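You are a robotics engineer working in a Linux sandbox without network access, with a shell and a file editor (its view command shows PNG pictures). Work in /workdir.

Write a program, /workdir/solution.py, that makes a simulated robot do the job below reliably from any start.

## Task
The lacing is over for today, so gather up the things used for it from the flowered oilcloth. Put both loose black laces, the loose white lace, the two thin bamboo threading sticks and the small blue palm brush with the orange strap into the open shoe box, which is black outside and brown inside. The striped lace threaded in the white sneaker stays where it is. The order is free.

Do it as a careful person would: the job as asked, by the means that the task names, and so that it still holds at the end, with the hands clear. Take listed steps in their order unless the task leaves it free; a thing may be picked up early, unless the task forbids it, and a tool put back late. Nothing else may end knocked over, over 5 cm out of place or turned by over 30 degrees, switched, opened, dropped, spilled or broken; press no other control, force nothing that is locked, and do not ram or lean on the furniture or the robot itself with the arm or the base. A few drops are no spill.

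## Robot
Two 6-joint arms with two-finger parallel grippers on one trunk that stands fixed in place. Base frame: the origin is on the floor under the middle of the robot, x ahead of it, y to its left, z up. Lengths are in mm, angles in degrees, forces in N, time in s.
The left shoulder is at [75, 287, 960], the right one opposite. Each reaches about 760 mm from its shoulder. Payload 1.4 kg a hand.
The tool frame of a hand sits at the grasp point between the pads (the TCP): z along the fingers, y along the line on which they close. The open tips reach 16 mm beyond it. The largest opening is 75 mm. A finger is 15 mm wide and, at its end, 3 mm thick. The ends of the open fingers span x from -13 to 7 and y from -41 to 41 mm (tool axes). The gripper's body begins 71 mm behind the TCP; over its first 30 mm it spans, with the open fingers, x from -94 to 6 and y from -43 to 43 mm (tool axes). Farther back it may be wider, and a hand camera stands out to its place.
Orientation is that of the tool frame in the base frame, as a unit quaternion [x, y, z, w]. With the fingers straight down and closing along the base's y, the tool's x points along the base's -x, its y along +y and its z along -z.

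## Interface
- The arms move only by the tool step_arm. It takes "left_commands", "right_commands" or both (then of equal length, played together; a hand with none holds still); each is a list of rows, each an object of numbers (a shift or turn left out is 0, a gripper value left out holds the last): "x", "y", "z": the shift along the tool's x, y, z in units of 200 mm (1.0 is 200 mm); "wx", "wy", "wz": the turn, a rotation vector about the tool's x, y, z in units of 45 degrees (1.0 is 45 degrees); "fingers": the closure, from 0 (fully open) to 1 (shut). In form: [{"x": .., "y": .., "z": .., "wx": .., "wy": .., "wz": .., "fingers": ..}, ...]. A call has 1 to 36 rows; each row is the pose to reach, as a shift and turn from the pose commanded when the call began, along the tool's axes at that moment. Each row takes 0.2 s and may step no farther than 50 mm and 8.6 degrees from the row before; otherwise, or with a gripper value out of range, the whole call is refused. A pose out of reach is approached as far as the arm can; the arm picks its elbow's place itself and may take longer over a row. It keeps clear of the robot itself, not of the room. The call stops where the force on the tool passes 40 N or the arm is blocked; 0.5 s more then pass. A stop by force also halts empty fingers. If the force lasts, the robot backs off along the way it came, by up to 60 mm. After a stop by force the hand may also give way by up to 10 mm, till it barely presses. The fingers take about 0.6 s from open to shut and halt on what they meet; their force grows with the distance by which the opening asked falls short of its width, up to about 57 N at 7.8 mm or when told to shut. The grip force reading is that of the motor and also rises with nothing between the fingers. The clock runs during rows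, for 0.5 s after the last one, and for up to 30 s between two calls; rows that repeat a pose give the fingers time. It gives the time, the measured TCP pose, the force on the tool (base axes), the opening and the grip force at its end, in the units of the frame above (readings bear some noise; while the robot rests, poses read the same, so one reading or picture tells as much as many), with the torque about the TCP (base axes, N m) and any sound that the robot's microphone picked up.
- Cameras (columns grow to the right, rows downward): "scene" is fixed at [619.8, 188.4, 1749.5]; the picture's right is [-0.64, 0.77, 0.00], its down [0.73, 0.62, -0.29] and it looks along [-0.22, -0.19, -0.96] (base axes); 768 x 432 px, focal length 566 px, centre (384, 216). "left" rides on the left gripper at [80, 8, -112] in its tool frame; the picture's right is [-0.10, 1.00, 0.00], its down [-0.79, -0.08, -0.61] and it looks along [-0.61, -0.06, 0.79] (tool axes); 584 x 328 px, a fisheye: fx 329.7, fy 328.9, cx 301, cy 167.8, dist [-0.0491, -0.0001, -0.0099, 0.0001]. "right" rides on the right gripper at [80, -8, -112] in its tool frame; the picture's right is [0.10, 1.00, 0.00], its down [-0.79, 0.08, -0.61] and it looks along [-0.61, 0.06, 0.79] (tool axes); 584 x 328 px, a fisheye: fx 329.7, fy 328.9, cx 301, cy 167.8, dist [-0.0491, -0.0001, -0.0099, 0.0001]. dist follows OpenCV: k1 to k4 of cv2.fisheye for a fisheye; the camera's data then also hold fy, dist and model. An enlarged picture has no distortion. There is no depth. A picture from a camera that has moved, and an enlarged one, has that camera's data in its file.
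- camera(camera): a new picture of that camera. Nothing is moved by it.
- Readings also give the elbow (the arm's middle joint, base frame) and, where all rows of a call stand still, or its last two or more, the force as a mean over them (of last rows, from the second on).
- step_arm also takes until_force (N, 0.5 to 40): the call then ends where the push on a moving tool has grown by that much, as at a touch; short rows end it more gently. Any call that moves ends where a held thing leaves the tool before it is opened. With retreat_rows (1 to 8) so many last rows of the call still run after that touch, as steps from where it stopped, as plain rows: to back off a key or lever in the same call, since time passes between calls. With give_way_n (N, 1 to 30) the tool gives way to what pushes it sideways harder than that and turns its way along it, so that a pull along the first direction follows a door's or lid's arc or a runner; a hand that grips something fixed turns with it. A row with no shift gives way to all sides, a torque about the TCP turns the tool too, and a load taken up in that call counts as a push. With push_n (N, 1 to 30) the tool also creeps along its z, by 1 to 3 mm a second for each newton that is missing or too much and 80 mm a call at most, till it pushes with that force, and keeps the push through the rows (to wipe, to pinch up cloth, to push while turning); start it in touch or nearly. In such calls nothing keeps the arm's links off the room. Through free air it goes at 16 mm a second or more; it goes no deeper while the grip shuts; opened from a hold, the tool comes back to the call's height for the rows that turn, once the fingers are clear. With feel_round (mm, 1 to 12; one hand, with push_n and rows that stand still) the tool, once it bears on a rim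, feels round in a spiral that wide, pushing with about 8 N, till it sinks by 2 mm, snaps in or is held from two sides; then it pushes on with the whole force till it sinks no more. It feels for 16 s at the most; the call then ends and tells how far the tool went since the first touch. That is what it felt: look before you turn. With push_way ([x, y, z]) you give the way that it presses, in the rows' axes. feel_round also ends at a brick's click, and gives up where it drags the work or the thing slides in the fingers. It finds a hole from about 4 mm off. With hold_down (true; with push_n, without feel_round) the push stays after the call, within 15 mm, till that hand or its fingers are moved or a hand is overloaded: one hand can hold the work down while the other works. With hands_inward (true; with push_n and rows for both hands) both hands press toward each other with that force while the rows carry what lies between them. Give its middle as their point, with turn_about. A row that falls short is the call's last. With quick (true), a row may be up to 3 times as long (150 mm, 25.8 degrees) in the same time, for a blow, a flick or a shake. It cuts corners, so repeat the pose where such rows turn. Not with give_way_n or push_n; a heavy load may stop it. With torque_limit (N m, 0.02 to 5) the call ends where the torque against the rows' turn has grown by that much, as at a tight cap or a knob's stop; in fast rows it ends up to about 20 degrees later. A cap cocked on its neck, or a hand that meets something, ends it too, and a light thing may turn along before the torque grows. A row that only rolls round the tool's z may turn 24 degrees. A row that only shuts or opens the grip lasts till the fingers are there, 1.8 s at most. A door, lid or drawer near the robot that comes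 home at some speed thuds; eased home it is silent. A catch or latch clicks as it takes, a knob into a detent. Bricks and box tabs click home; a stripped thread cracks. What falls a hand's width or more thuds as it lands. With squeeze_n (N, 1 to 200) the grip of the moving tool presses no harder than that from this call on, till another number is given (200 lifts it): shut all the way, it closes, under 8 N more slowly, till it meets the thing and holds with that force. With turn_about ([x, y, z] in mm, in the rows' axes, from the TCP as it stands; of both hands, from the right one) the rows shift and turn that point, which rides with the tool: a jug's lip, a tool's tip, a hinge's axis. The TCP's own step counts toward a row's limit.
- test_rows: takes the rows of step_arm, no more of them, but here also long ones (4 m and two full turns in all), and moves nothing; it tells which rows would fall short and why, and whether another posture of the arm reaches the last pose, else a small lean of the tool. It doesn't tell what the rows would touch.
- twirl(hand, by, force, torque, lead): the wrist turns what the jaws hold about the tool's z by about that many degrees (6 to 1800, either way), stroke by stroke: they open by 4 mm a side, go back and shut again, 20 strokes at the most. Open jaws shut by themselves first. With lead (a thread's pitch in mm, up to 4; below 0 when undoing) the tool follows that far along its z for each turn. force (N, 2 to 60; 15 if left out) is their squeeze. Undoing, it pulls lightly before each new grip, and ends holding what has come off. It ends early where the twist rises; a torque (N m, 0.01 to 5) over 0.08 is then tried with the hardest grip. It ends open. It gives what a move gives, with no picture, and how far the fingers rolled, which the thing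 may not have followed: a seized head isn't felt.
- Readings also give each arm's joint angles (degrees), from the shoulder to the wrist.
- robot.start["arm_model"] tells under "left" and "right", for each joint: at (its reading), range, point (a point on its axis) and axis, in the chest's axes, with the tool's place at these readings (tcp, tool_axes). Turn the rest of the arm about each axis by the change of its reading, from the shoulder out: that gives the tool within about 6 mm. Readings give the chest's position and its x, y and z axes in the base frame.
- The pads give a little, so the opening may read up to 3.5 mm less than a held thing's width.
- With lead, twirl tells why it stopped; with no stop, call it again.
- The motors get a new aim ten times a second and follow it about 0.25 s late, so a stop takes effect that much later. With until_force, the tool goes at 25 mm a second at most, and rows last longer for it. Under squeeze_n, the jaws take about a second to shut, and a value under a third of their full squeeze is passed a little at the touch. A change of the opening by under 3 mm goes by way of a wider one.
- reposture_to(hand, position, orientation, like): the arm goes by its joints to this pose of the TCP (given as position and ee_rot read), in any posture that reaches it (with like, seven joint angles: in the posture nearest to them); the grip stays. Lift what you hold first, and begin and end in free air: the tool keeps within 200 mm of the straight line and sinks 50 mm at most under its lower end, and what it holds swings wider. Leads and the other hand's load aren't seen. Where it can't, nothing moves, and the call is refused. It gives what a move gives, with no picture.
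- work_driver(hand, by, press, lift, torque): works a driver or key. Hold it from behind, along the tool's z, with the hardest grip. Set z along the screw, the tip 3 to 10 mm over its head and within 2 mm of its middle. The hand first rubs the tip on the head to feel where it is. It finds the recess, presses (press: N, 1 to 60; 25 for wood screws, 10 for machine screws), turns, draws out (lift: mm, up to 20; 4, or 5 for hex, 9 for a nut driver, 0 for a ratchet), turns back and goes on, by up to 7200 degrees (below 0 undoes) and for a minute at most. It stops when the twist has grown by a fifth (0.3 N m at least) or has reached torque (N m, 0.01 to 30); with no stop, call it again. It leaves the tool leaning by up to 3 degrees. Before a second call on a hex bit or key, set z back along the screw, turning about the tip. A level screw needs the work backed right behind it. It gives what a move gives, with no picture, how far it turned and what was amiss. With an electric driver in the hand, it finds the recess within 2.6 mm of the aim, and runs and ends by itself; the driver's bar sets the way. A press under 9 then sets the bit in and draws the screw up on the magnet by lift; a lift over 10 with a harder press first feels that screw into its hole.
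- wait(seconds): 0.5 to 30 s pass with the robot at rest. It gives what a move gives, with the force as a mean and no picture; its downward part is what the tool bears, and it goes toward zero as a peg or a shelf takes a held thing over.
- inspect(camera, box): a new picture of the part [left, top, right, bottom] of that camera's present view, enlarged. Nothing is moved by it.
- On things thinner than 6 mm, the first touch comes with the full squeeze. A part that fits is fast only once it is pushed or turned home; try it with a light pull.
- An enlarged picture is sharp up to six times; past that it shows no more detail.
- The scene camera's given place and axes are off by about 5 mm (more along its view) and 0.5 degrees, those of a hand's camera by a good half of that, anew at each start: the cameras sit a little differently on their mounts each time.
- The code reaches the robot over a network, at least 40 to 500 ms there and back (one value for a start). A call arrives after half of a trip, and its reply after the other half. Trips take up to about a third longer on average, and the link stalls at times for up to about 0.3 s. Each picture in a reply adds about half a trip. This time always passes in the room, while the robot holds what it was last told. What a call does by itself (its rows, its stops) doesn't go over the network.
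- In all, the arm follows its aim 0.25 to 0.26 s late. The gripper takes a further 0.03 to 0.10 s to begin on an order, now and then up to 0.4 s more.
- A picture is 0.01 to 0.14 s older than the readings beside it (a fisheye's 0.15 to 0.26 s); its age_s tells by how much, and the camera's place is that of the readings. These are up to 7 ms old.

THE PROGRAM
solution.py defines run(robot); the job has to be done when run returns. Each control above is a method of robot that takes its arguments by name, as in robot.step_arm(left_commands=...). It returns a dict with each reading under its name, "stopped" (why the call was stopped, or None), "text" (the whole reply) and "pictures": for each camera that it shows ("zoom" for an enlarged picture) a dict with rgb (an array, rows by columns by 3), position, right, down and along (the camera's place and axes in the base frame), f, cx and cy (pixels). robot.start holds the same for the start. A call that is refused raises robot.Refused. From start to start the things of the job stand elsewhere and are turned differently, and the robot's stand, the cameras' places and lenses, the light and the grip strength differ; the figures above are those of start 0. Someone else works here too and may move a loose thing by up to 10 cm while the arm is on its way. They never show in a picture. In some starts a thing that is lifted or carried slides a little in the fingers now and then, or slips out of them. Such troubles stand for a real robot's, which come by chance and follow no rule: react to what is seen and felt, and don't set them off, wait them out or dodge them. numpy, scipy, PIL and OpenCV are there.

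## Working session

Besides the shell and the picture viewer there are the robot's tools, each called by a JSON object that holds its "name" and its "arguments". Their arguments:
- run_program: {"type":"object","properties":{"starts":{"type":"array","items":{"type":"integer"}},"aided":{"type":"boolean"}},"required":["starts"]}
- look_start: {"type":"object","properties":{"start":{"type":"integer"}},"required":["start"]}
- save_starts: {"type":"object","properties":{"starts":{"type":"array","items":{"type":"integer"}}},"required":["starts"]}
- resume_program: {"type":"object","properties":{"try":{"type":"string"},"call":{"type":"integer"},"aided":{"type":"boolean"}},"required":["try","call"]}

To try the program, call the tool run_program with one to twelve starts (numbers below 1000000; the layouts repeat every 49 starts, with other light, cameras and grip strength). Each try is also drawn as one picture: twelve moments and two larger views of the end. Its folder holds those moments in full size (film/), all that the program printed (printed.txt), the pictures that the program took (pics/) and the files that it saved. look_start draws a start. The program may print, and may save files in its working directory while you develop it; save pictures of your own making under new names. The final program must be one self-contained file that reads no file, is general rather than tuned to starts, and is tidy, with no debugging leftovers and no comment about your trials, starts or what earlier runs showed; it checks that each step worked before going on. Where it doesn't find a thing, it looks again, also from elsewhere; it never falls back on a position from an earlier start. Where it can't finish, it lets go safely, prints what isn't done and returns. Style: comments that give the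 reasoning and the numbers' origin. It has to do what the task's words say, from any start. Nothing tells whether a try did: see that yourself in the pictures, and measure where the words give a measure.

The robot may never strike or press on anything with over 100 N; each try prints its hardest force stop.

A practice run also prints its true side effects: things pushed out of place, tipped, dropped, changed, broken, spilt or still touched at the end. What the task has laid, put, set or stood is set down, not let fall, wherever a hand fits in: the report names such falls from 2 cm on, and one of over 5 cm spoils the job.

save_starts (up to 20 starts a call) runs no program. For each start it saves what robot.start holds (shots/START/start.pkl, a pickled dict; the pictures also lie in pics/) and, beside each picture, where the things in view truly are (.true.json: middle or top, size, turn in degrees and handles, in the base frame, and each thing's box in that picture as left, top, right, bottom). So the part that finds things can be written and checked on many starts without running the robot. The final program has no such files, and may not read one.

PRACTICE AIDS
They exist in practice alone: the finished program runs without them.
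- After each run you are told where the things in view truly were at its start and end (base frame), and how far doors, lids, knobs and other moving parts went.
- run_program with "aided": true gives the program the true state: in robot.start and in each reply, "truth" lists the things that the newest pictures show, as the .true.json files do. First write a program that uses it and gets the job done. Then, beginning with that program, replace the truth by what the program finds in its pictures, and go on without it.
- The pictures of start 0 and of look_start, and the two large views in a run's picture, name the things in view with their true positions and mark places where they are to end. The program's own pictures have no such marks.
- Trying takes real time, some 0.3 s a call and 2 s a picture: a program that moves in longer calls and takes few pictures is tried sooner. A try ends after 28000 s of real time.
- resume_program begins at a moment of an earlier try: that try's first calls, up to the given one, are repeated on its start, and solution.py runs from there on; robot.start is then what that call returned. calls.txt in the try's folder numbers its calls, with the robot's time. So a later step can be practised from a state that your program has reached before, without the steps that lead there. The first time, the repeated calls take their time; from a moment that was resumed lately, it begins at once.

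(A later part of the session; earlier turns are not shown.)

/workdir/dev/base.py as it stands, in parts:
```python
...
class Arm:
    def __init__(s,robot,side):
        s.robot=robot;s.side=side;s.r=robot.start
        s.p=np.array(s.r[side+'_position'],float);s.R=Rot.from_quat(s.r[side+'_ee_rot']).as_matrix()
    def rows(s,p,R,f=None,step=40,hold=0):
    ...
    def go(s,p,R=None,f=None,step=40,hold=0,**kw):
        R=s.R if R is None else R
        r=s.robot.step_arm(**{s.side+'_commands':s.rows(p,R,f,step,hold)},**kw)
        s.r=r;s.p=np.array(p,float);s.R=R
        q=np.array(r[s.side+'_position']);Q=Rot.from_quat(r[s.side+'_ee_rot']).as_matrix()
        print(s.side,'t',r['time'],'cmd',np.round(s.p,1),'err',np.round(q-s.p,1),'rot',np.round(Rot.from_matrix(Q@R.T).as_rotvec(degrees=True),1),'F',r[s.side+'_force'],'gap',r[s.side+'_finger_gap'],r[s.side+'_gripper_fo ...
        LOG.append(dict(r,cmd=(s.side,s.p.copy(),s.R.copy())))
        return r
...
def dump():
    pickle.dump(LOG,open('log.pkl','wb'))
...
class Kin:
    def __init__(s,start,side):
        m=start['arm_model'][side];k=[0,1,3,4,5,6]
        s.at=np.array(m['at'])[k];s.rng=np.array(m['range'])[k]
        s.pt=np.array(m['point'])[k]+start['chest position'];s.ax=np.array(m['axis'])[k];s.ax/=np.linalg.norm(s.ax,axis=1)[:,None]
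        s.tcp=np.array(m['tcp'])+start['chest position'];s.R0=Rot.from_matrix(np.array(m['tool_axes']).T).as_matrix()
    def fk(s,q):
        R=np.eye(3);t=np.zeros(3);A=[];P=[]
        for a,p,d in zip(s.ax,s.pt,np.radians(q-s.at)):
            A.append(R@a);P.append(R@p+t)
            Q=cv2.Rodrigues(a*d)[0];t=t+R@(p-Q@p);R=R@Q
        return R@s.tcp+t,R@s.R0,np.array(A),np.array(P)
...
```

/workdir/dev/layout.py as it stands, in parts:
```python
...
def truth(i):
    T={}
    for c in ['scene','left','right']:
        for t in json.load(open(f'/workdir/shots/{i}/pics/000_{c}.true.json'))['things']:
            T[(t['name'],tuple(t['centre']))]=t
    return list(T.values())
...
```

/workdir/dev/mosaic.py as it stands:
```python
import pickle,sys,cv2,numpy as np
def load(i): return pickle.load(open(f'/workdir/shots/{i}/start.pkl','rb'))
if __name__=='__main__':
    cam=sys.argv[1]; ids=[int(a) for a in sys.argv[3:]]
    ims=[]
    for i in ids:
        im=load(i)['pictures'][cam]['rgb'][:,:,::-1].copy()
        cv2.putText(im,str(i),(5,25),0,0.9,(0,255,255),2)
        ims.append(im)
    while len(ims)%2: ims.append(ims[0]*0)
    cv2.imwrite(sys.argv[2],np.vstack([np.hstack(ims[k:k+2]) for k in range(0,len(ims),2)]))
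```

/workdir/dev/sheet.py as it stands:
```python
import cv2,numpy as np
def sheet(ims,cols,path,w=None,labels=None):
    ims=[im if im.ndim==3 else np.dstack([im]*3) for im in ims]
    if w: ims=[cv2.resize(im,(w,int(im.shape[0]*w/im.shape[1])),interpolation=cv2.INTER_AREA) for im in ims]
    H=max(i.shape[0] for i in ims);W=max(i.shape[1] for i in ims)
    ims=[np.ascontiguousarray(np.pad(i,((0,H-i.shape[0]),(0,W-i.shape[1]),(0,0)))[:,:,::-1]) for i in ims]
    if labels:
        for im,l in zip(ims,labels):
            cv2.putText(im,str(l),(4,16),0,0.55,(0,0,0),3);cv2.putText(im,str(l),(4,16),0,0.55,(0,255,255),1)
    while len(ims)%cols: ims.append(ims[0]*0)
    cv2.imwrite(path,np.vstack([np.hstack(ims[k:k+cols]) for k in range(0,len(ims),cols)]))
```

View /workdir/v/a.png

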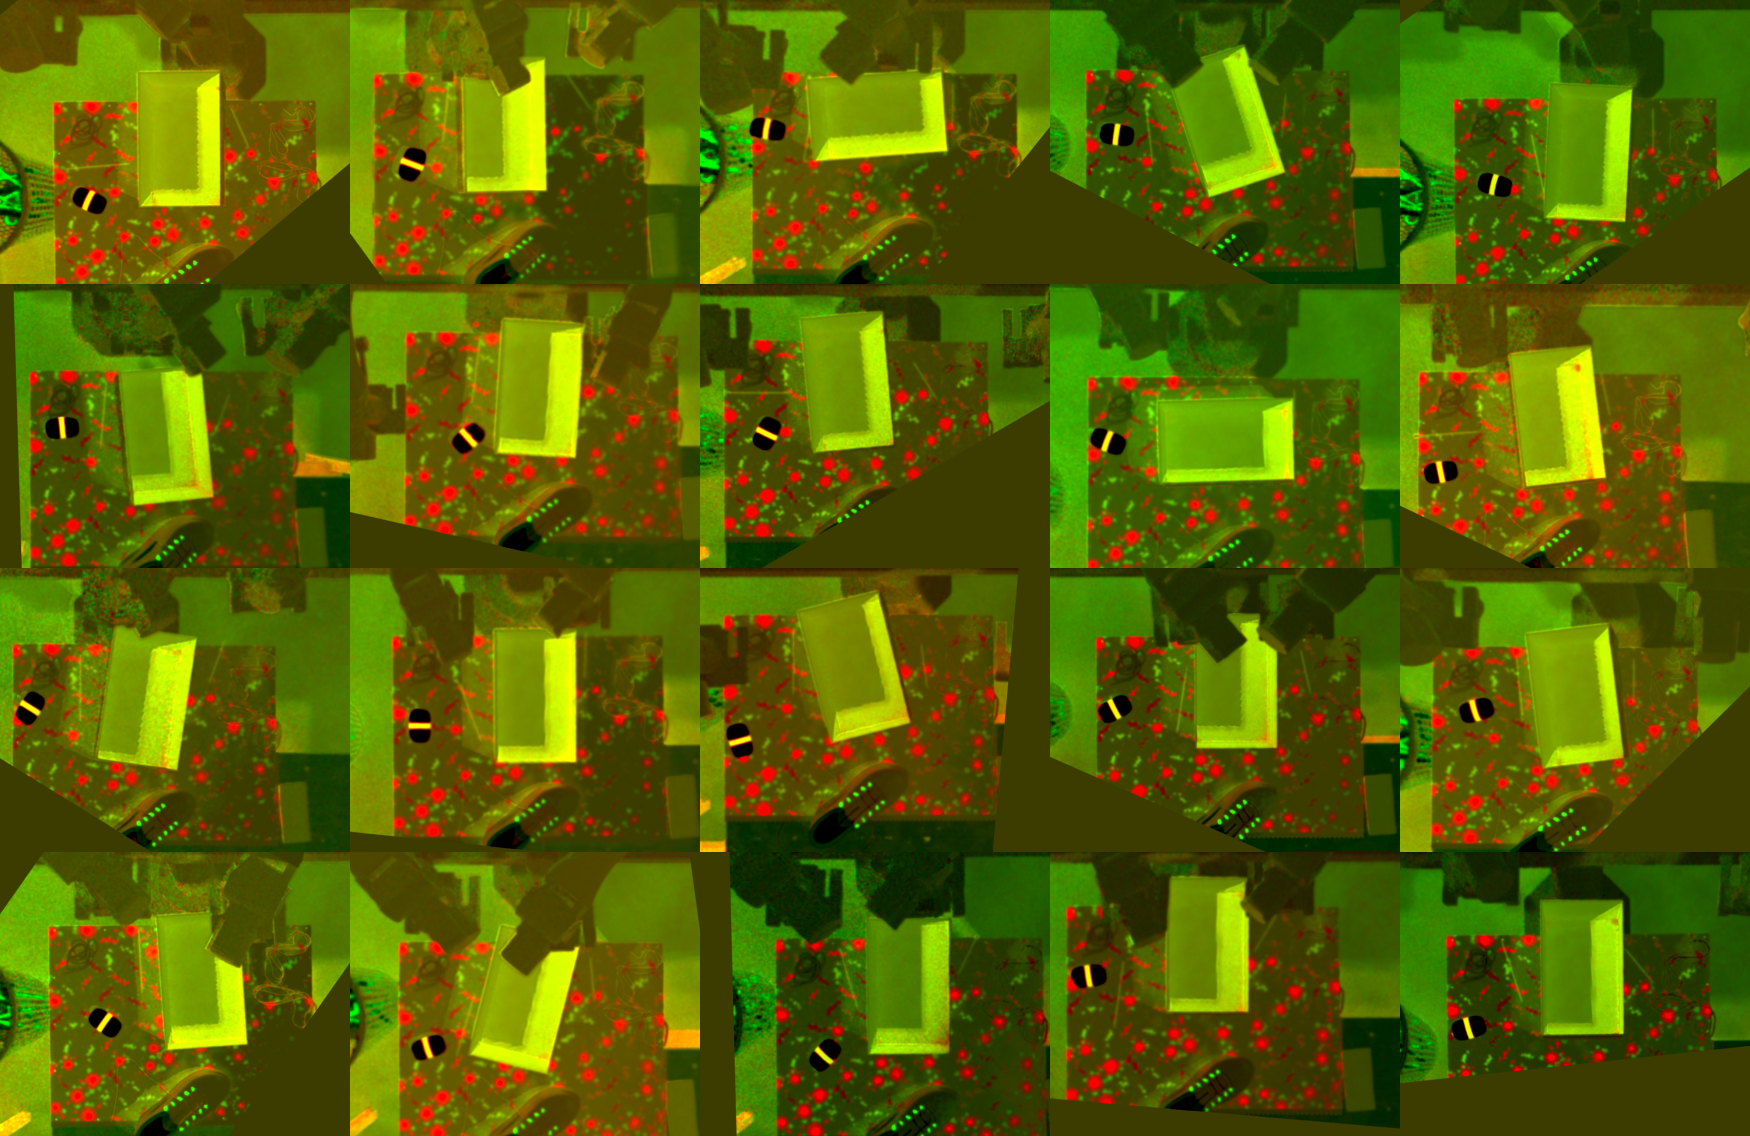

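```bash
cd /workdir; mkdir -p src; cat > src/a_head.py <<'E'
"""Gather the laces, the threading sticks and the palm brush into the shoe box.

The scene camera gives a map of the oilcloth, and all places are reckoned in that map. The
arms' readings are off by millimetres and degrees, so before each grasp the hand's camera is
located against the cloth's flowers, and the thing is found anew in that same picture.
Lengths are in mm and angles in degrees.
"""
import cv2
import numpy as np
from scipy import ndimage
from scipy.optimize import least_squares, minimize
from scipy.spatial.transform import Rotation

# The sizes of the furniture and of the things, as measured on them.
TABLE = 720.0
RIM = TABLE + 116
BOX_HALF = np.array([155.5, 95.5])
WALL = 3.0
BRUSH_SIZE = (82.0, 50.0, 29.0)
STICK_LENGTHS = (170.0, 115.0)
CORD = 4.0  # the thickness of a stick, and nearly that of a lace

# The map has a pixel a millimetre, rows along x and columns along y, and covers the arms' reach.
ORIGIN = np.array([170.0, -480.0])
SHAPE = (680, 960)
GRID = np.dstack(np.indices(SHAPE)).astype(np.float32) + ORIGIN.astype(np.float32)

OPENING = 75.0
TIP = np.array([1.0, 0.0, 16.0])  # the middle of the fingers' ends in the tool frame
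UP = np.array([0.0, 0.0, 1.0])
DOWN = np.diag([-1.0, 1.0, -1.0])  # the tool's axes with the fingers straight down


class Setback(Exception):
    """A step did not work; the job goes on with a new look."""


def heading(angle):
    angle = np.radians(angle)
    return np.stack([np.cos(angle), np.sin(angle)], -1)


def bearing(vector):
    return np.degrees(np.arctan2(vector[..., 1], vector[..., 0]))


def wrap(angle, period=360):
    return (angle + period / 2) % period - period / 2


def at_height(xy, z):
    xy = np.asarray(xy, float)
    return np.concatenate([xy, np.broadcast_to(np.asarray(z, float)[..., None], xy.shape[:-1] + (1,))], -1)


def combinations(*values):
    """All combinations of the values, as one flat array for each."""
    return [grid.ravel() for grid in np.meshgrid(*values, indexing="ij")]


def tool_axes(yaw, pitch, lean=0.0):
    """Fingers down, then pitched forward about the closing line, leant so that this line slopes, and yawed."""
    angles = np.stack(np.broadcast_arrays(yaw, lean, -np.asarray(pitch)), -1)
    return Rotation.from_euler("ZXY", angles, degrees=True).as_matrix() @ DOWN

E
cat > src/b_pictures.py <<'E'

# ---------------------------------------------------------------- pictures

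def blur(image, sigma):
    return cv2.GaussianBlur(image.astype(np.float32), (0, 0), sigma).reshape(image.shape)


def disc(radius):
    return cv2.getStructuringElement(cv2.MORPH_ELLIPSE, (2 * radius + 1,) * 2)


def grow(mask, radius):
    """The mask widened by so many pixels, or narrowed if the number is negative."""
    step = cv2.dilate if radius > 0 else cv2.erode
    return step(mask.astype(np.uint8), disc(abs(radius))) > 0


def hull_mask(pixels, shape):
    """The convex hull of points given as (column, row)."""
    mask = np.zeros(shape, np.uint8)
    cv2.fillConvexPoly(mask, cv2.convexHull(np.clip(np.round(pixels), -9999, 9999).astype(np.int32)), 1)
    return mask > 0


def sample(image, xy):
    """A map's values at points of the base frame; 0 off the map."""
    return ndimage.map_coordinates(image.astype(np.float32), np.moveaxis(xy - ORIGIN, -1, 0), order=1)


def blobs(mask, least):
    """The mask's connected parts with at least so many pixels, the largest first."""
    _, labels, stats, _ = cv2.connectedComponentsWithStats(mask.astype(np.uint8))
    areas = stats[1:, cv2.CC_STAT_AREA]
    return [labels == k + 1 for k in np.argsort(-areas) if areas[k] >= least]


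class Picture:
    """An enlarged picture, which is free of distortion, with its camera's place."""

    def __init__(self, data):
        # In logarithms, shade and exposure shift all channels alike; the 10 tames the grain in the dark.
        self.log = np.log(data["rgb"].astype(np.float32) + 10)
        self.usable = np.ones(self.log.shape[:2], bool)
        self.position = np.array(data["position"], float)
        self.axes = Rotation.from_matrix(np.c_[data["right"], data["down"], data["along"]]).as_matrix()
        self.lens = np.array([[data["f"], 0, data["cx"] - 0.5], [0, data["f"], data["cy"] - 0.5], [0, 0, 1]])

    def project(self, points):
        rays = (points - self.position) @ self.axes @ self.lens.T
        return rays[..., :2] / np.maximum(rays[..., 2:], 1.0)

    def top(self, z=TABLE):
        """The picture as seen from above, true to scale for what lies at height z."""
        plane = self.axes.T @ np.c_[[0, 1, 0], [1, 0, 0], at_height(ORIGIN, z) - self.position]
        flags = cv2.INTER_LINEAR | cv2.WARP_INVERSE_MAP
        pixels_a_mm = self.lens[0, 0] / max(self.position[2] - z, 50)
        log = blur(self.log, max(0.4 * pixels_a_mm, 0.5))
        log, usable = (cv2.warpPerspective(image, self.lens @ plane, SHAPE[::-1], flags=flags)
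                       for image in (log, self.usable.astype(np.float32)))
        # Beyond 60 degrees from the vertical a picture is too much foreshortened.
        offset = GRID - self.position[:2].astype(np.float32)
        steep = cv2.magnitude(offset[..., 0], offset[..., 1]) < 1.75 * (self.position[2] - z)
        ahead = offset @ self.axes[:2, 2] + (z - self.position[2]) * self.axes[2, 2] > 0
        return Top(log, (usable > 0.99) & steep & ahead, self.position.copy())


class Top:
    """A view from above: log colours, where they are known, and the place they were seen from."""

    def __init__(self, log, seen, eye):
        self.log, self.seen, self.eye = log, seen, eye
        self.light = log.mean(2)
        self.pink = log[..., 0] - log[..., 1]
        self.yellow = log[..., 1] - log[..., 2]

    def smooth(self, image, sigma):
        return blur(image * self.seen, sigma) / (blur(self.seen, sigma) + 1e-4)

    def pattern(self):
        """The cloth's print: colour detail of 1 to 6 mm, which shade and colour cast leave alone."""
        return np.dstack([(self.smooth(c, 1) - self.smooth(c, 6)) * self.seen for c in (self.pink, self.yellow)])

    def without(self, mask):
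        return Top(self.log, self.seen & ~mask, self.eye)


def stitch(pictures, z):
    """One view from overlapping tiles; each has its own exposure, so they are faded into each other."""
    total, weights = 0, 1e-6
    for picture in pictures:
        top = picture.top(z)
        weight = np.minimum(cv2.distanceTransform(top.seen.astype(np.uint8), cv2.DIST_L2, 3), 25) ** 2
        total, weights = total + top.log * weight[..., None], weights + weight
    return Top(total / weights[..., None], weights > 0.5, pictures[0].position)


def match_patches(view, pattern, reach):
    """Pairs of places: where 36 mm patches of the view seem to lie, and where the map has them."""
    own, half, found = view.pattern(), 18, []
    whole = cv2.blur(view.seen.astype(np.float32), (2 * half + 1,) * 2) > 0.9
    edge = half + reach
    step = int(np.clip(np.sqrt(whole.sum() / 200), 8, 24))
    for i, j in np.argwhere(whole[edge:-edge:step, edge:-edge:step]) * step + edge:
        patch = own[i - half:i + half + 1, j - half:j + half + 1]
        if patch.std() < 0.006:  # bare cloth
            continue
        fit = cv2.matchTemplate(pattern[i - edge:i + edge + 1, j - edge:j + edge + 1], patch, cv2.TM_CCOEFF_NORMED)
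        a, b = np.unravel_index(fit.argmax(), fit.shape)
        if fit[a, b] > 0.55 and 0 < min(a, b) and max(a, b) < 2 * reach:
            peak = [0.5 * (low - high) / (low + high - 2 * mid - 1e-9)
                    for low, mid, high in (fit[a - 1:a + 2, b], fit[a, b - 1:b + 2])]
            found.append([(i, j), (i + a - reach + peak[0], j + b - reach + peak[1])])
    return np.reshape(found, (-1, 2, 2)) + ORIGIN


def locate(picture, tcp, error, pattern, box):
    """Fit the hand's pose error (a shift, and a turn about the TCP) so that its picture falls on the map.

    Returns the error, or None if too few patches agree; the picture's camera is corrected by it, or
    by the error known before.
    """
    position, axes, known = picture.position, picture.axes, error

    def correct(error):
        turn = Rotation.from_rotvec(error[3:], degrees=True).as_matrix()
        picture.position, picture.axes = tcp + error[:3] + turn @ (position - tcp), turn @ axes

    def misses(error):
        correct(error)
        ways = rays @ picture.axes.T
        return (picture.position + ways * (TABLE - picture.position[2]) / ways[:, 2:])[:, :2] - pairs[:, 1]

    def cost(error):
        # The weak pull to the known error settles what a small patch of cloth leaves open.
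        return np.r_[misses(error).ravel(), (error - known) / [10, 10, 10, 3, 3, 3]]

    # 6 degrees at 200 mm plus both cameras' errors make up to 36 mm; each round narrows the search.
    for reach, scales in ((36, (8, 3, 1)), (10, (2, 0.7)), (4, (0.7,))):
        correct(error)
        pairs = match_patches(picture.top().without(box.hides(picture.position)), pattern, reach)
        if len(pairs) < 8:
            break
        rays = (at_height(pairs[:, 0], TABLE) - picture.position) @ picture.axes
        for scale in scales:
            error = least_squares(cost, error, loss="cauchy", f_scale=scale).x
    else:
        agree = np.linalg.norm(misses(error), axis=1) < 1.2
        if agree.sum() >= 20 and agree.mean() > 0.5:
            return error
    correct(known)
    return None

E
cat > src/c_box.py <<'E'

# ---------------------------------------------------------------- the box

class Box:
    def __init__(self, centre, yaw):
        self.centre, self.yaw = np.array(centre, float), yaw
        self.axes = heading(np.array([yaw, yaw + 90]))

    def place(self, local):
        return self.centre + local @ self.axes

    def corners(self):
        return self.place(BOX_HALF * [[1, 1], [1, -1], [-1, -1], [-1, 1]])

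    def outside(self, xy):
        """The distance from the walls' outer faces, negative within them."""
        beyond = np.abs((xy - self.centre) @ self.axes.T) - BOX_HALF
        return np.linalg.norm(np.maximum(beyond, 0), axis=-1) + np.minimum(beyond.max(-1), 0)

    def clearance(self, points, inside):
        """The least distance to the walls, for sets of points that come down inside or outside them."""
        level = self.outside(points[..., :2])
        level, above = -level - WALL if inside else level, points[..., 2] - RIM
        return np.where((level > 0) & (above > 0), np.hypot(level, above), np.maximum(level, above)).min(-1)

    def hides(self, eye, margin=3):
        """The part of the table that the box covers or hides from this place."""
        corners = self.corners()
        spread = (eye[2] - TABLE) / max(eye[2] - RIM, 10)
        outline = np.r_[corners, eye[:2] + (corners - eye[:2]) * spread]
        return grow(hull_mask((outline - ORIGIN)[:, ::-1], SHAPE), margin)


def find_box(rim_view):
    """The box, from a view at the rim's height: its brown inside is a rectangle of known size there."""
    brown = rim_view.pink + rim_view.yellow
    brown = np.where(rim_view.seen, brown, np.median(brown[rim_view.seen]))
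    small = cv2.resize(brown, None, fx=0.25, fy=0.25, interpolation=cv2.INTER_AREA)
    offsets = (np.dstack(np.indices((101, 101))) - 50) * 4.0
    best = (-np.inf, None)
    for yaw in range(0, 180, 4):
        level = Box((0, 0), yaw).outside(offsets) + WALL
        inner, outer = (-16 < level) & (level < 0), (0 < level) & (level < 12)
        fit = cv2.filter2D(small, -1, (inner / inner.sum() - outer / outer.sum()).astype(np.float32))
        place = ORIGIN + 4 * np.array(np.unravel_index(fit.argmax(), fit.shape)) + 1.5
        best = max(best, (fit.max(), [*place, yaw]), key=lambda entry: entry[0])

    along = np.linspace(-0.92, 0.92, 40)
    normals = np.repeat([[1, 0], [-1, 0], [0, 1], [0, -1]], len(along), axis=0)
    edge = (normals + np.tile(along, 4)[:, None] * np.abs(normals[:, ::-1])) * (BOX_HALF - WALL)
    brown = blur(brown, 1.2)

    def steps(pose):
        box = Box(pose[:2], pose[2])
        return sample(brown, box.place(edge - 2 * normals)) - sample(brown, box.place(edge + 2 * normals))

    start = np.array(best[1])
    simplex = start + np.r_[np.zeros((1, 3)), np.diag([3, 3, 1.5])]
    pose = minimize(lambda pose: -np.tanh(steps(pose) / 0.4).mean(), start, method="Nelder-Mead",
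                    options={"initial_simplex": simplex, "xatol": 0.05}).x
    # Cardboard is at least 0.2 browner than the black rim; an arm may hide part of the outline.
    return Box(pose[:2], pose[2]) if (steps(pose) > 0.1).mean() > 0.45 else None

E
cat > dev/core.py <<'E'
import glob
for _f in sorted(glob.glob('/workdir/src/*.py')):
    exec(compile(open(_f).read(),_f,'exec'))
import pickle,time,sys
from sheet import sheet
def rgb(top): return np.clip(np.exp(top.log)-10,0,255).astype(np.uint8)
np.set_printoptions(precision=1,suppress=True,linewidth=200)
E
cat > dev/t2.py <<'E'
from core import *
from layout import truth
from mosaic import load
for i in range(40):
    p=Picture(load(i)['pictures']['scene']);b=[t for t in truth(i) if t['name']=='shoe box'][0]
    t=time.time();B=find_box(p.top(RIM))
    print(i,None if B is None else (str(B.centre-b['centre'][:2]),round(float(wrap(B.yaw-b['yaw'],180)),1)),round(time.time()-t,1),end=' | ')
E
cd dev; python3 t2.py
```

```text
0 ('[5.5 2.3]', 0.4) 0.2 | 1 ('[-6.2 -4.1]', 0.1) 0.2 | 2 ('[-7.6 -6.4]', 0.1) 0.2 | 3 ('[-8.4 -5.4]', 0.4) 0.2 | 4 ('[2.1 3.5]', -0.7) 0.2 | 5 ('[-5.5  2.5]', -0.0) 0.2 | 6 ('[  0.6 -10.2]', -0.0) 0.2 | 7 ('[1.2 9.3]', 0.1) 0.2 | 8 ('[-3.8  5. ]', 0.1) 0.2 | 9 ('[-6.3  4.2]', -0.0) 0.2 | 10 ('[-7.4 -6.7]', 1.0) 0.2 | 11 ('[ 6.2 -6.6]', 0.7) 0.2 | 12 ('[-0.5 -8.7]', -0.7) 0.2 | 13 ('[-7.6  4.5]', 0.0) 0.2 | 14 ('[-0.4 -6.2]', 0.1) 0.2 | 15 ('[-9.7 12. ]', 0.5) 0.2 | 16 ('[-13.6  -2.5]', -0.3) 0.2 | 17 ('[0.1 0. ]', -0.4) 0.2 | 18 ('[11.4  9.6]', -0.5) 0.2 | 19 ('[-0.2 -7.2]', 0.4) 0.2 | 20 ('[-6.6  2.8]', -0.4) 0.2 | 21 ('[-6.4 -0.8]', -0.1) 0.2 | 22 ('[-18.8   3.6]', 0.4) 0.2 | 23 ('[ 3.5 -1.5]', 1.0) 0.2 | 24 None 0.2 | 25 ('[  5.7 -11. ]', 0.3) 0.2 | 26 ('[-6.6 17.6]', -0.0) 0.2 | 27 ('[ 5.4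 -7. ]', -0.3) 0.2 | 28 ('[ 6.  -4.6]', -0.1) 0.2 | 29 ('[ 3.5 -6. ]', 0.1) 0.2 | 30 ('[ 64.2 -54.1]', 89.9) 0.2 | 31 ('[-1.8 -4.1]', -0.0) 0.2 | 32 ('[ 4.5 -1. ]', 0.0) 0.2 | 33 ('[-9.8 -0.7]', -1.9) 0.2 | 34 ('[-5.5 17.5]', 0.0) 0.2 | 35 ('[2.3 5.8]', -0.8) 0.2 | 36 ('[-0.7  3.2]', 0.3) 0.2 | 37 ('[ 3.3 -1.2]', 0.0) 0.2 | 38 ('[-1.2  3.7]', 0.3) 0.2 | 39 ('[-5.9 -3.9]', 0.6) 0.2 | 
```

```bash
cd /workdir; cat > src/e_hand.py <<'E'

# ---------------------------------------------------------------- the hands

def block(low, high, spacing=14):
    """Points along the edges of a block."""
    ticks = [np.linspace(a, b, int((b - a) / spacing) + 2) for a, b in zip(low, high)]
    points = np.stack(combinations(*ticks), -1)
    return points[(np.isclose(points, low) | np.isclose(points, high)).sum(1) >= 2]


def finger_outline(gap, side):
    """A finger in the tool frame, measured in pictures of it: a wedge that is flat toward the camera."""
    rings = ((16, -5, 3), (-4, -22, 7), (-18, -35, 14), (-32, -50, 22), (-45, -72, 29), (-52, -94, 29), (-63, -94, 29))
    return np.array([(x, side * (gap / 2 + y), z) for z, back, thick in rings
                     for x in (7, (7 + back) / 2, back) for y in (0, thick)], float)


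def hand_outline(gap):
    """Points on the fingers, their rail, the motor, the camera on its stalk, and the wrist."""
    turn = heading(np.arange(0, 360, 30))
    rounds = [at_height(turn * radius + (-44, 0), z)
              for radius, z in ((30, -100), (30, -120), (50, -140), (72, -160), (72, -190))]
    return np.concatenate([finger_outline(gap, -1), finger_outline(gap, 1), block((-94, -44, -85), (6, 44, -63)),
                           block((-94, -16, -108), (-72, 16, -85)), block((-15, -13, -127), (70, 13, -117)),
                           block((70, -25, -136), (102, 25, -106)), *rounds])


def carry_points(points, tips, axes):
    """Points of the tool frame in the base frame, for one pose or many."""
    return tips[..., None, :] + (points - TIP) @ np.swapaxes(axes, -1, -2)


class Hand:
    """One arm. Poses are given as the place of the fingertips and the tool's axes, both in the map."""

    ZOOM = [110, 0, 490, 190]  # the part of its camera's view from the cloth below it to the fingertips

    def __init__(self, robot, side):
        self.robot, self.side = robot, side
        self.sign = 1 if side == "left" else -1
        self.error = np.zeros(6)
        self.read(robot.start)
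        self.aim = (self.tcp, self.tool)
        self.closure = 1 - min(self.gap / OPENING, 1)

        model = robot.start["arm_model"][side]
        base, shoulder, _, elbow, wrist, swing, _ = np.array(model["point"]) + robot.start["chest position"]
        tool, tcp = np.array(model["tool_axes"]), np.array(model["tcp"]) + robot.start["chest position"]
        normal = np.cross(model["axis"][5], model["axis"][1])
        drop = abs((swing - wrist) @ normal)
        self.base = base[:2]
        self.shoulder = (np.linalg.norm(shoulder[:2] - base[:2]), shoulder[2])
        self.links = (np.linalg.norm(elbow - shoulder), np.linalg.norm(wrist - elbow), drop)
        self.hub = tool @ (wrist + normal * ((swing - wrist) @ normal) - tcp)  # where the last two axes meet
        upper, fore = elbow - shoulder, wrist - elbow
        self.elbow_zero = model["at"][3] - np.degrees(np.arccos(upper @ fore / self.links[0] / self.links[1]))
        self.ranges = np.array(model["range"])[[1, 3, 4, 6]]

    def read(self, reply):
        self.tcp = np.array(reply[self.side + "_position"], float)
        self.tool = Rotation.from_quat(reply[self.side + "_ee_rot"]).as_matrix()
        self.gap = reply[self.side + "_finger_gap"]

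    def skew(self):
        return Rotation.from_rotvec(self.error[3:], degrees=True).as_matrix()

    @property
    def axes(self):
        return self.skew() @ self.tool

    @property
    def tips(self):
        return self.tcp + self.error[:3] + self.axes @ TIP

    def as_read(self, tips, axes):
        """What the readings will say when the hand truly has this pose."""
        return tips - axes @ TIP - self.error[:3], self.skew().T @ axes

    def posture(self, tcp, tool):
        """For poses as read: the arm's angles (bearing, pitch, swing, roll) and the room to its joints' ends."""
        hub = tcp + tool @ self.hub
        toward = hub[..., :2] - self.base
        turn = bearing(toward)
        local = np.swapaxes(Rotation.from_euler("z", turn[..., None], degrees=True).as_matrix(), -1, -2) @ tool @ DOWN
        back, swing, roll = np.moveaxis(Rotation.from_matrix(local).as_euler("YXZ", degrees=True), -1, 0)
        upper, fore, drop = self.links
        out = np.linalg.norm(toward, axis=-1) + drop * np.sin(np.radians(back)) - self.shoulder[0]
        high = hub[..., 2] + drop * np.cos(np.radians(back)) - self.shoulder[1]
        bend = np.arccos(np.clip((out ** 2 + high ** 2 - upper ** 2 - fore ** 2) / (2 * upper * fore), -1, 1))
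        shoulder = np.degrees(np.arctan2(out, high) - np.arctan2(fore * np.sin(bend), upper + fore * np.cos(bend)))
        elbow = np.degrees(bend) + self.elbow_zero
        joints = np.stack([shoulder, elbow, 180 + back - shoulder - elbow, roll], -1)
        room = np.minimum(joints - self.ranges[:, 0], self.ranges[:, 1] - joints).min(-1)
        # A nearly straight elbow leaves no reach for corrections, and a wide swing locks the wrist.
        room = np.minimum(room, np.minimum(np.degrees(bend) - 15, 65 - np.abs(swing)))
        return np.stack([turn, back, swing, roll], -1), room

    def room(self, tips, axes):
        return self.posture(*self.as_read(tips, axes))[1]

    def play(self, poses, **options):
        """Run through poses as read, one a row; a stop by force, a block or a slip is a Setback."""
        for first in range(0, len(poses), 36):
            part, (start, axes) = poses[first:first + 36], self.aim
            rows = [np.r_[(tcp - start) @ axes / 200, Rotation.from_matrix(axes.T @ tool).as_rotvec(degrees=True) / 45,
                          self.closure] for tcp, tool in part]
            rows = [dict(zip(("x", "y", "z", "wx", "wy", "wz", "fingers"), map(float, row))) for row in rows]
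            reply = self.robot.step_arm(**{self.side + "_commands": rows}, **options)
            self.read(reply)
            # An arm that was stopped, or fell short by more than its friction explains, starts from where it is.
            astray = np.linalg.norm(self.tcp - part[-1][0]) > 30
            self.aim = (self.tcp, self.tool) if reply["stopped"] or astray else part[-1]
            if reply["stopped"] or astray:
                raise Setback(f"the {self.side} arm stopped: {reply['stopped'] or 'short of its goal'}")

    def path(self, start, end, step):
        """Rows between two poses as read: straight for the TCP, while the wrist's angles change evenly."""
        angles = [self.posture(*pose)[0] for pose in (start, end)]
        # Easing in and out peaks at 1.57 times the mean pace; a row may turn 8.6 degrees.
        count = int(1.57 * max(np.linalg.norm(end[0] - start[0]) / step, np.abs(angles[1] - angles[0]).sum() / 8)) + 1
        share = (0.5 - 0.5 * np.cos(np.linspace(0, np.pi, count + 1)[1:]))[:, None]
        between = angles[0] + share * (angles[1] - angles[0])
        tools = (Rotation.from_euler("z", between[:, :1], degrees=True)
                 * Rotation.from_euler("YXZ", between[:, 1:], degrees=True)).as_matrix() @ DOWN
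        return list(zip(start[0] + share * (end[0] - start[0]), tools))

    def move(self, *poses, step=45):
        """Go through the poses, and rest a row so that a picture taken next is not older than the move."""
        rows = [self.aim]
        for pose in poses:
            rows += self.path(rows[-1], self.as_read(*pose), step)
        self.play(rows[1:] + rows[-1:])

    def open_to(self, gap, **options):
        self.closure = 1 - gap / OPENING
        self.play([self.aim], **options)

    def picture(self):
        """The hand's view, without the part that its own fingers and their rail cover."""
        picture = Picture(self.robot.inspect(camera=self.side, box=self.ZOOM)["pictures"]["zoom"])
        for part in (finger_outline(self.gap, -1), finger_outline(self.gap, 1), block((-94, -70, -75), (7, 70, -55))):
            covered = hull_mask(picture.project(self.tcp + part @ self.tool.T), picture.usable.shape)
            picture.usable &= ~grow(covered, 12)
        return picture

E
cat > dev/build.py <<'E'
import glob,sys
src=''.join(open(f).read() for f in sorted(glob.glob('/workdir/src/*.py')))
for extra in sys.argv[1:]: src+='\n'+open(extra).read()
open('/workdir/solution.py','w').write(src.rstrip()+'\n')
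E
cat > dev/t3.py <<'E'
from core import *
from base import Kin
from mosaic import load
class Rb: start=load(12)
for side in('left','right'):
    h=Hand(Rb,side);K=Kin(Rb.start,side);print(h.hub,h.links,h.shoulder,h.elbow_zero)
    rng=np.random.default_rng(0)
    for _ in range(4):
        q=np.array([rng.uniform(-30,40),rng.uniform(0,60),rng.uniform(40,120),rng.uniform(20,85),rng.uniform(60,120),rng.uniform(-115,115)])
        t,R,_,_=K.fk(q);print(q,180-q[1:4].sum(),h.posture(t,R))
print(h.posture(np.array([t,t]),np.array([R,R])));print(len(hand_outline(20)))
E
cd dev; python3 t3.py; cat > x_collect.py <<'E'
import pickle
def run(robot):
    hands=[Hand(robot,s) for s in('left','right')];D={'hand':[],'tips':[]}
    def park(h):
        h.move((np.array([190,h.sign*430,1000.]),tool_axes(h.sign*45,10)))
    for h in hands: park(h)
    sc=robot.start['pictures']['scene'];P=Picture(sc)
    area=hull_mask(P.project(at_height([[220,-420],[220,420],[800,420],[800,-420]],TABLE)),(432,768))
    D['tiles']=[]
    for l in (0,248,496):
        for t in (0,140,279):
            if area[t:t+153,l:l+272].mean()>0.03: D['tiles'].append(robot.inspect(camera='scene',box=[l,t,l+272,t+153])['pictures']['zoom'])
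    pics=[Picture(t) for t in D['tiles']]
    box=find_box(stitch(pics,RIM));c=box.corners()
    for h in hands:
        y=(c[:,1]*h.sign).max()+85
        for x in (c[:,0].min()+120,c[:,0].min()+250):
            tip=np.array([x,y*h.sign,880.])
            for pitch in range(0,50,5):
                ax=tool_axes(0,pitch)
                if h.room(tip,ax)>4: break
            h.move((tip+[0,0,30],ax),(tip,ax))
            D['hand'].append((h.side,h.tcp,h.tool,h.gap,robot.inspect(camera=h.side,box=h.ZOOM)['pictures']['zoom']))
        h.open_to(0)
        D['tips'].append((h.side,h.tcp,h.tool,h.gap,robot.inspect(camera=h.side,box=h.ZOOM)['pictures']['zoom']))
        h.open_to(75)
        park(h)
    pickle.dump(D,open('log.pkl','wb'))
E
python3 build.py x_collect.py
```

```text
[ -44.    -0.1 -166.3] (np.float64(263.9576860028894), np.float64(252.30063416487883), np.float64(74.068478428)) (np.float64(19.961963831246656), np.float64(960.0)) 13.78663230537947
Traceback (most recent call last):
  File "/workdir/dev/t3.py", line 10, in <module>
    t,R,_,_=K.fk(q);print(q,180-q[1:4].sum(),h.posture(t,R))
                                             ~~~~~~~~~^^^^^
  File "/workdir/src/e_hand.py", line 96, in posture
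    return np.stack([turn, back, swing, roll], -1), room
           ~~~~~~~~^^^^^^^^^^^^^^^^^^^^^^^^^^^^^^^
    raise ValueError('all input arrays must have the same shape')
ValueError: all input arrays must have the same shape
```

```bash
cd /workdir; python3 - <<'E'
p='src/e_hand.py';s=open(p).read()
s=s.replace('''        local = np.swapaxes(Rotation.from_euler("z", turn[..., None], degrees=True).as_matrix(), -1, -2) @ tool @ DOWN
        back, swing, roll = np.moveaxis(Rotation.from_matrix(local).as_euler("YXZ", degrees=True), -1, 0)
''','''        local = Rotation.from_rotvec(-turn[..., None] * UP, degrees=True) * Rotation.from_matrix(tool @ DOWN)
        back, swing, roll = local.as_euler("YXZ", degrees=True).T
''')
s=s.replace('''Rotation.from_euler("z", between[:, :1], degrees=True)''','''Rotation.from_rotvec(between[:, :1] * UP, degrees=True)''')
open(p,'w').write(s)
E
cd dev; python3 t3.py; python3 build.py x_collect.py
```

```text
[ -44.    -0.1 -166.3] (np.float64(263.9576860028894), np.float64(252.30063416487883), np.float64(74.068478428)) (np.float64(19.961963831246656), np.float64(960.0)) 13.78663230537947
[ 14.6  16.2  43.3  21.1 108.8  94.9] 99.46061894991782 (array([-14.6, -99.5,  18.8,  94.9]), np.float64(14.522300523155408))
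[  12.5   43.8   83.5   80.8  109.  -114.4] -28.039500522478676 (array([ -12.5,   28. ,   18.9, -114.4]), np.float64(3.6412930012675275))
[ 30.    2.   98.4  31.4 111.8   9.5] 48.19481442811028 (array([-30. , -48.2,  21.8,   9.5]), np.float64(43.200098010291356))
[ -9.   25.4  42.3  28.1 100.2  33.9] 84.2947800640318 (array([  9. , -84.3,  10.2,  33.9]), np.float64(13.48004625034092))
[ -44.     0.  -166.3] (np.float64(264.0368156147926), np.float64(252.25443504525347), np.float64(73.96654437799991)) (np.float64(20.00024999843751), np.float64(960.0)) 13.76086775464654
[ 14.6  16.2  43.3  21.1 108.8  94.9] 99.46061894991782 (array([ 14.6, -99.5, -18.8, -94.9]), np.float64(14.498489153618209))
[  12.5   43.8   83.5   80.8  109.  -114.4] -28.039500522478676 (array([ 12.5,  28. , -19. , 114.4]), np.float64(3.626667748703909))
[ 30.    2.   98.4  31.4 111.8   9.5] 48.19481442811028 (array([ 30. , -48.2, -21.8,  -9.5]), np.float64(43.207728560956))
[ -9.   25.4  42.3  28.1 100.2  33.9] 84.2947800640318 (array([ -9. , -84.3, -10.2, -33.9]), np.float64(13.488869781595948))
(array([[ -9. , -84.3, -10.2, -33.9],
       [ -9. , -84.3, -10.2, -33.9]]), array([13.5, 13.5]))
304
```

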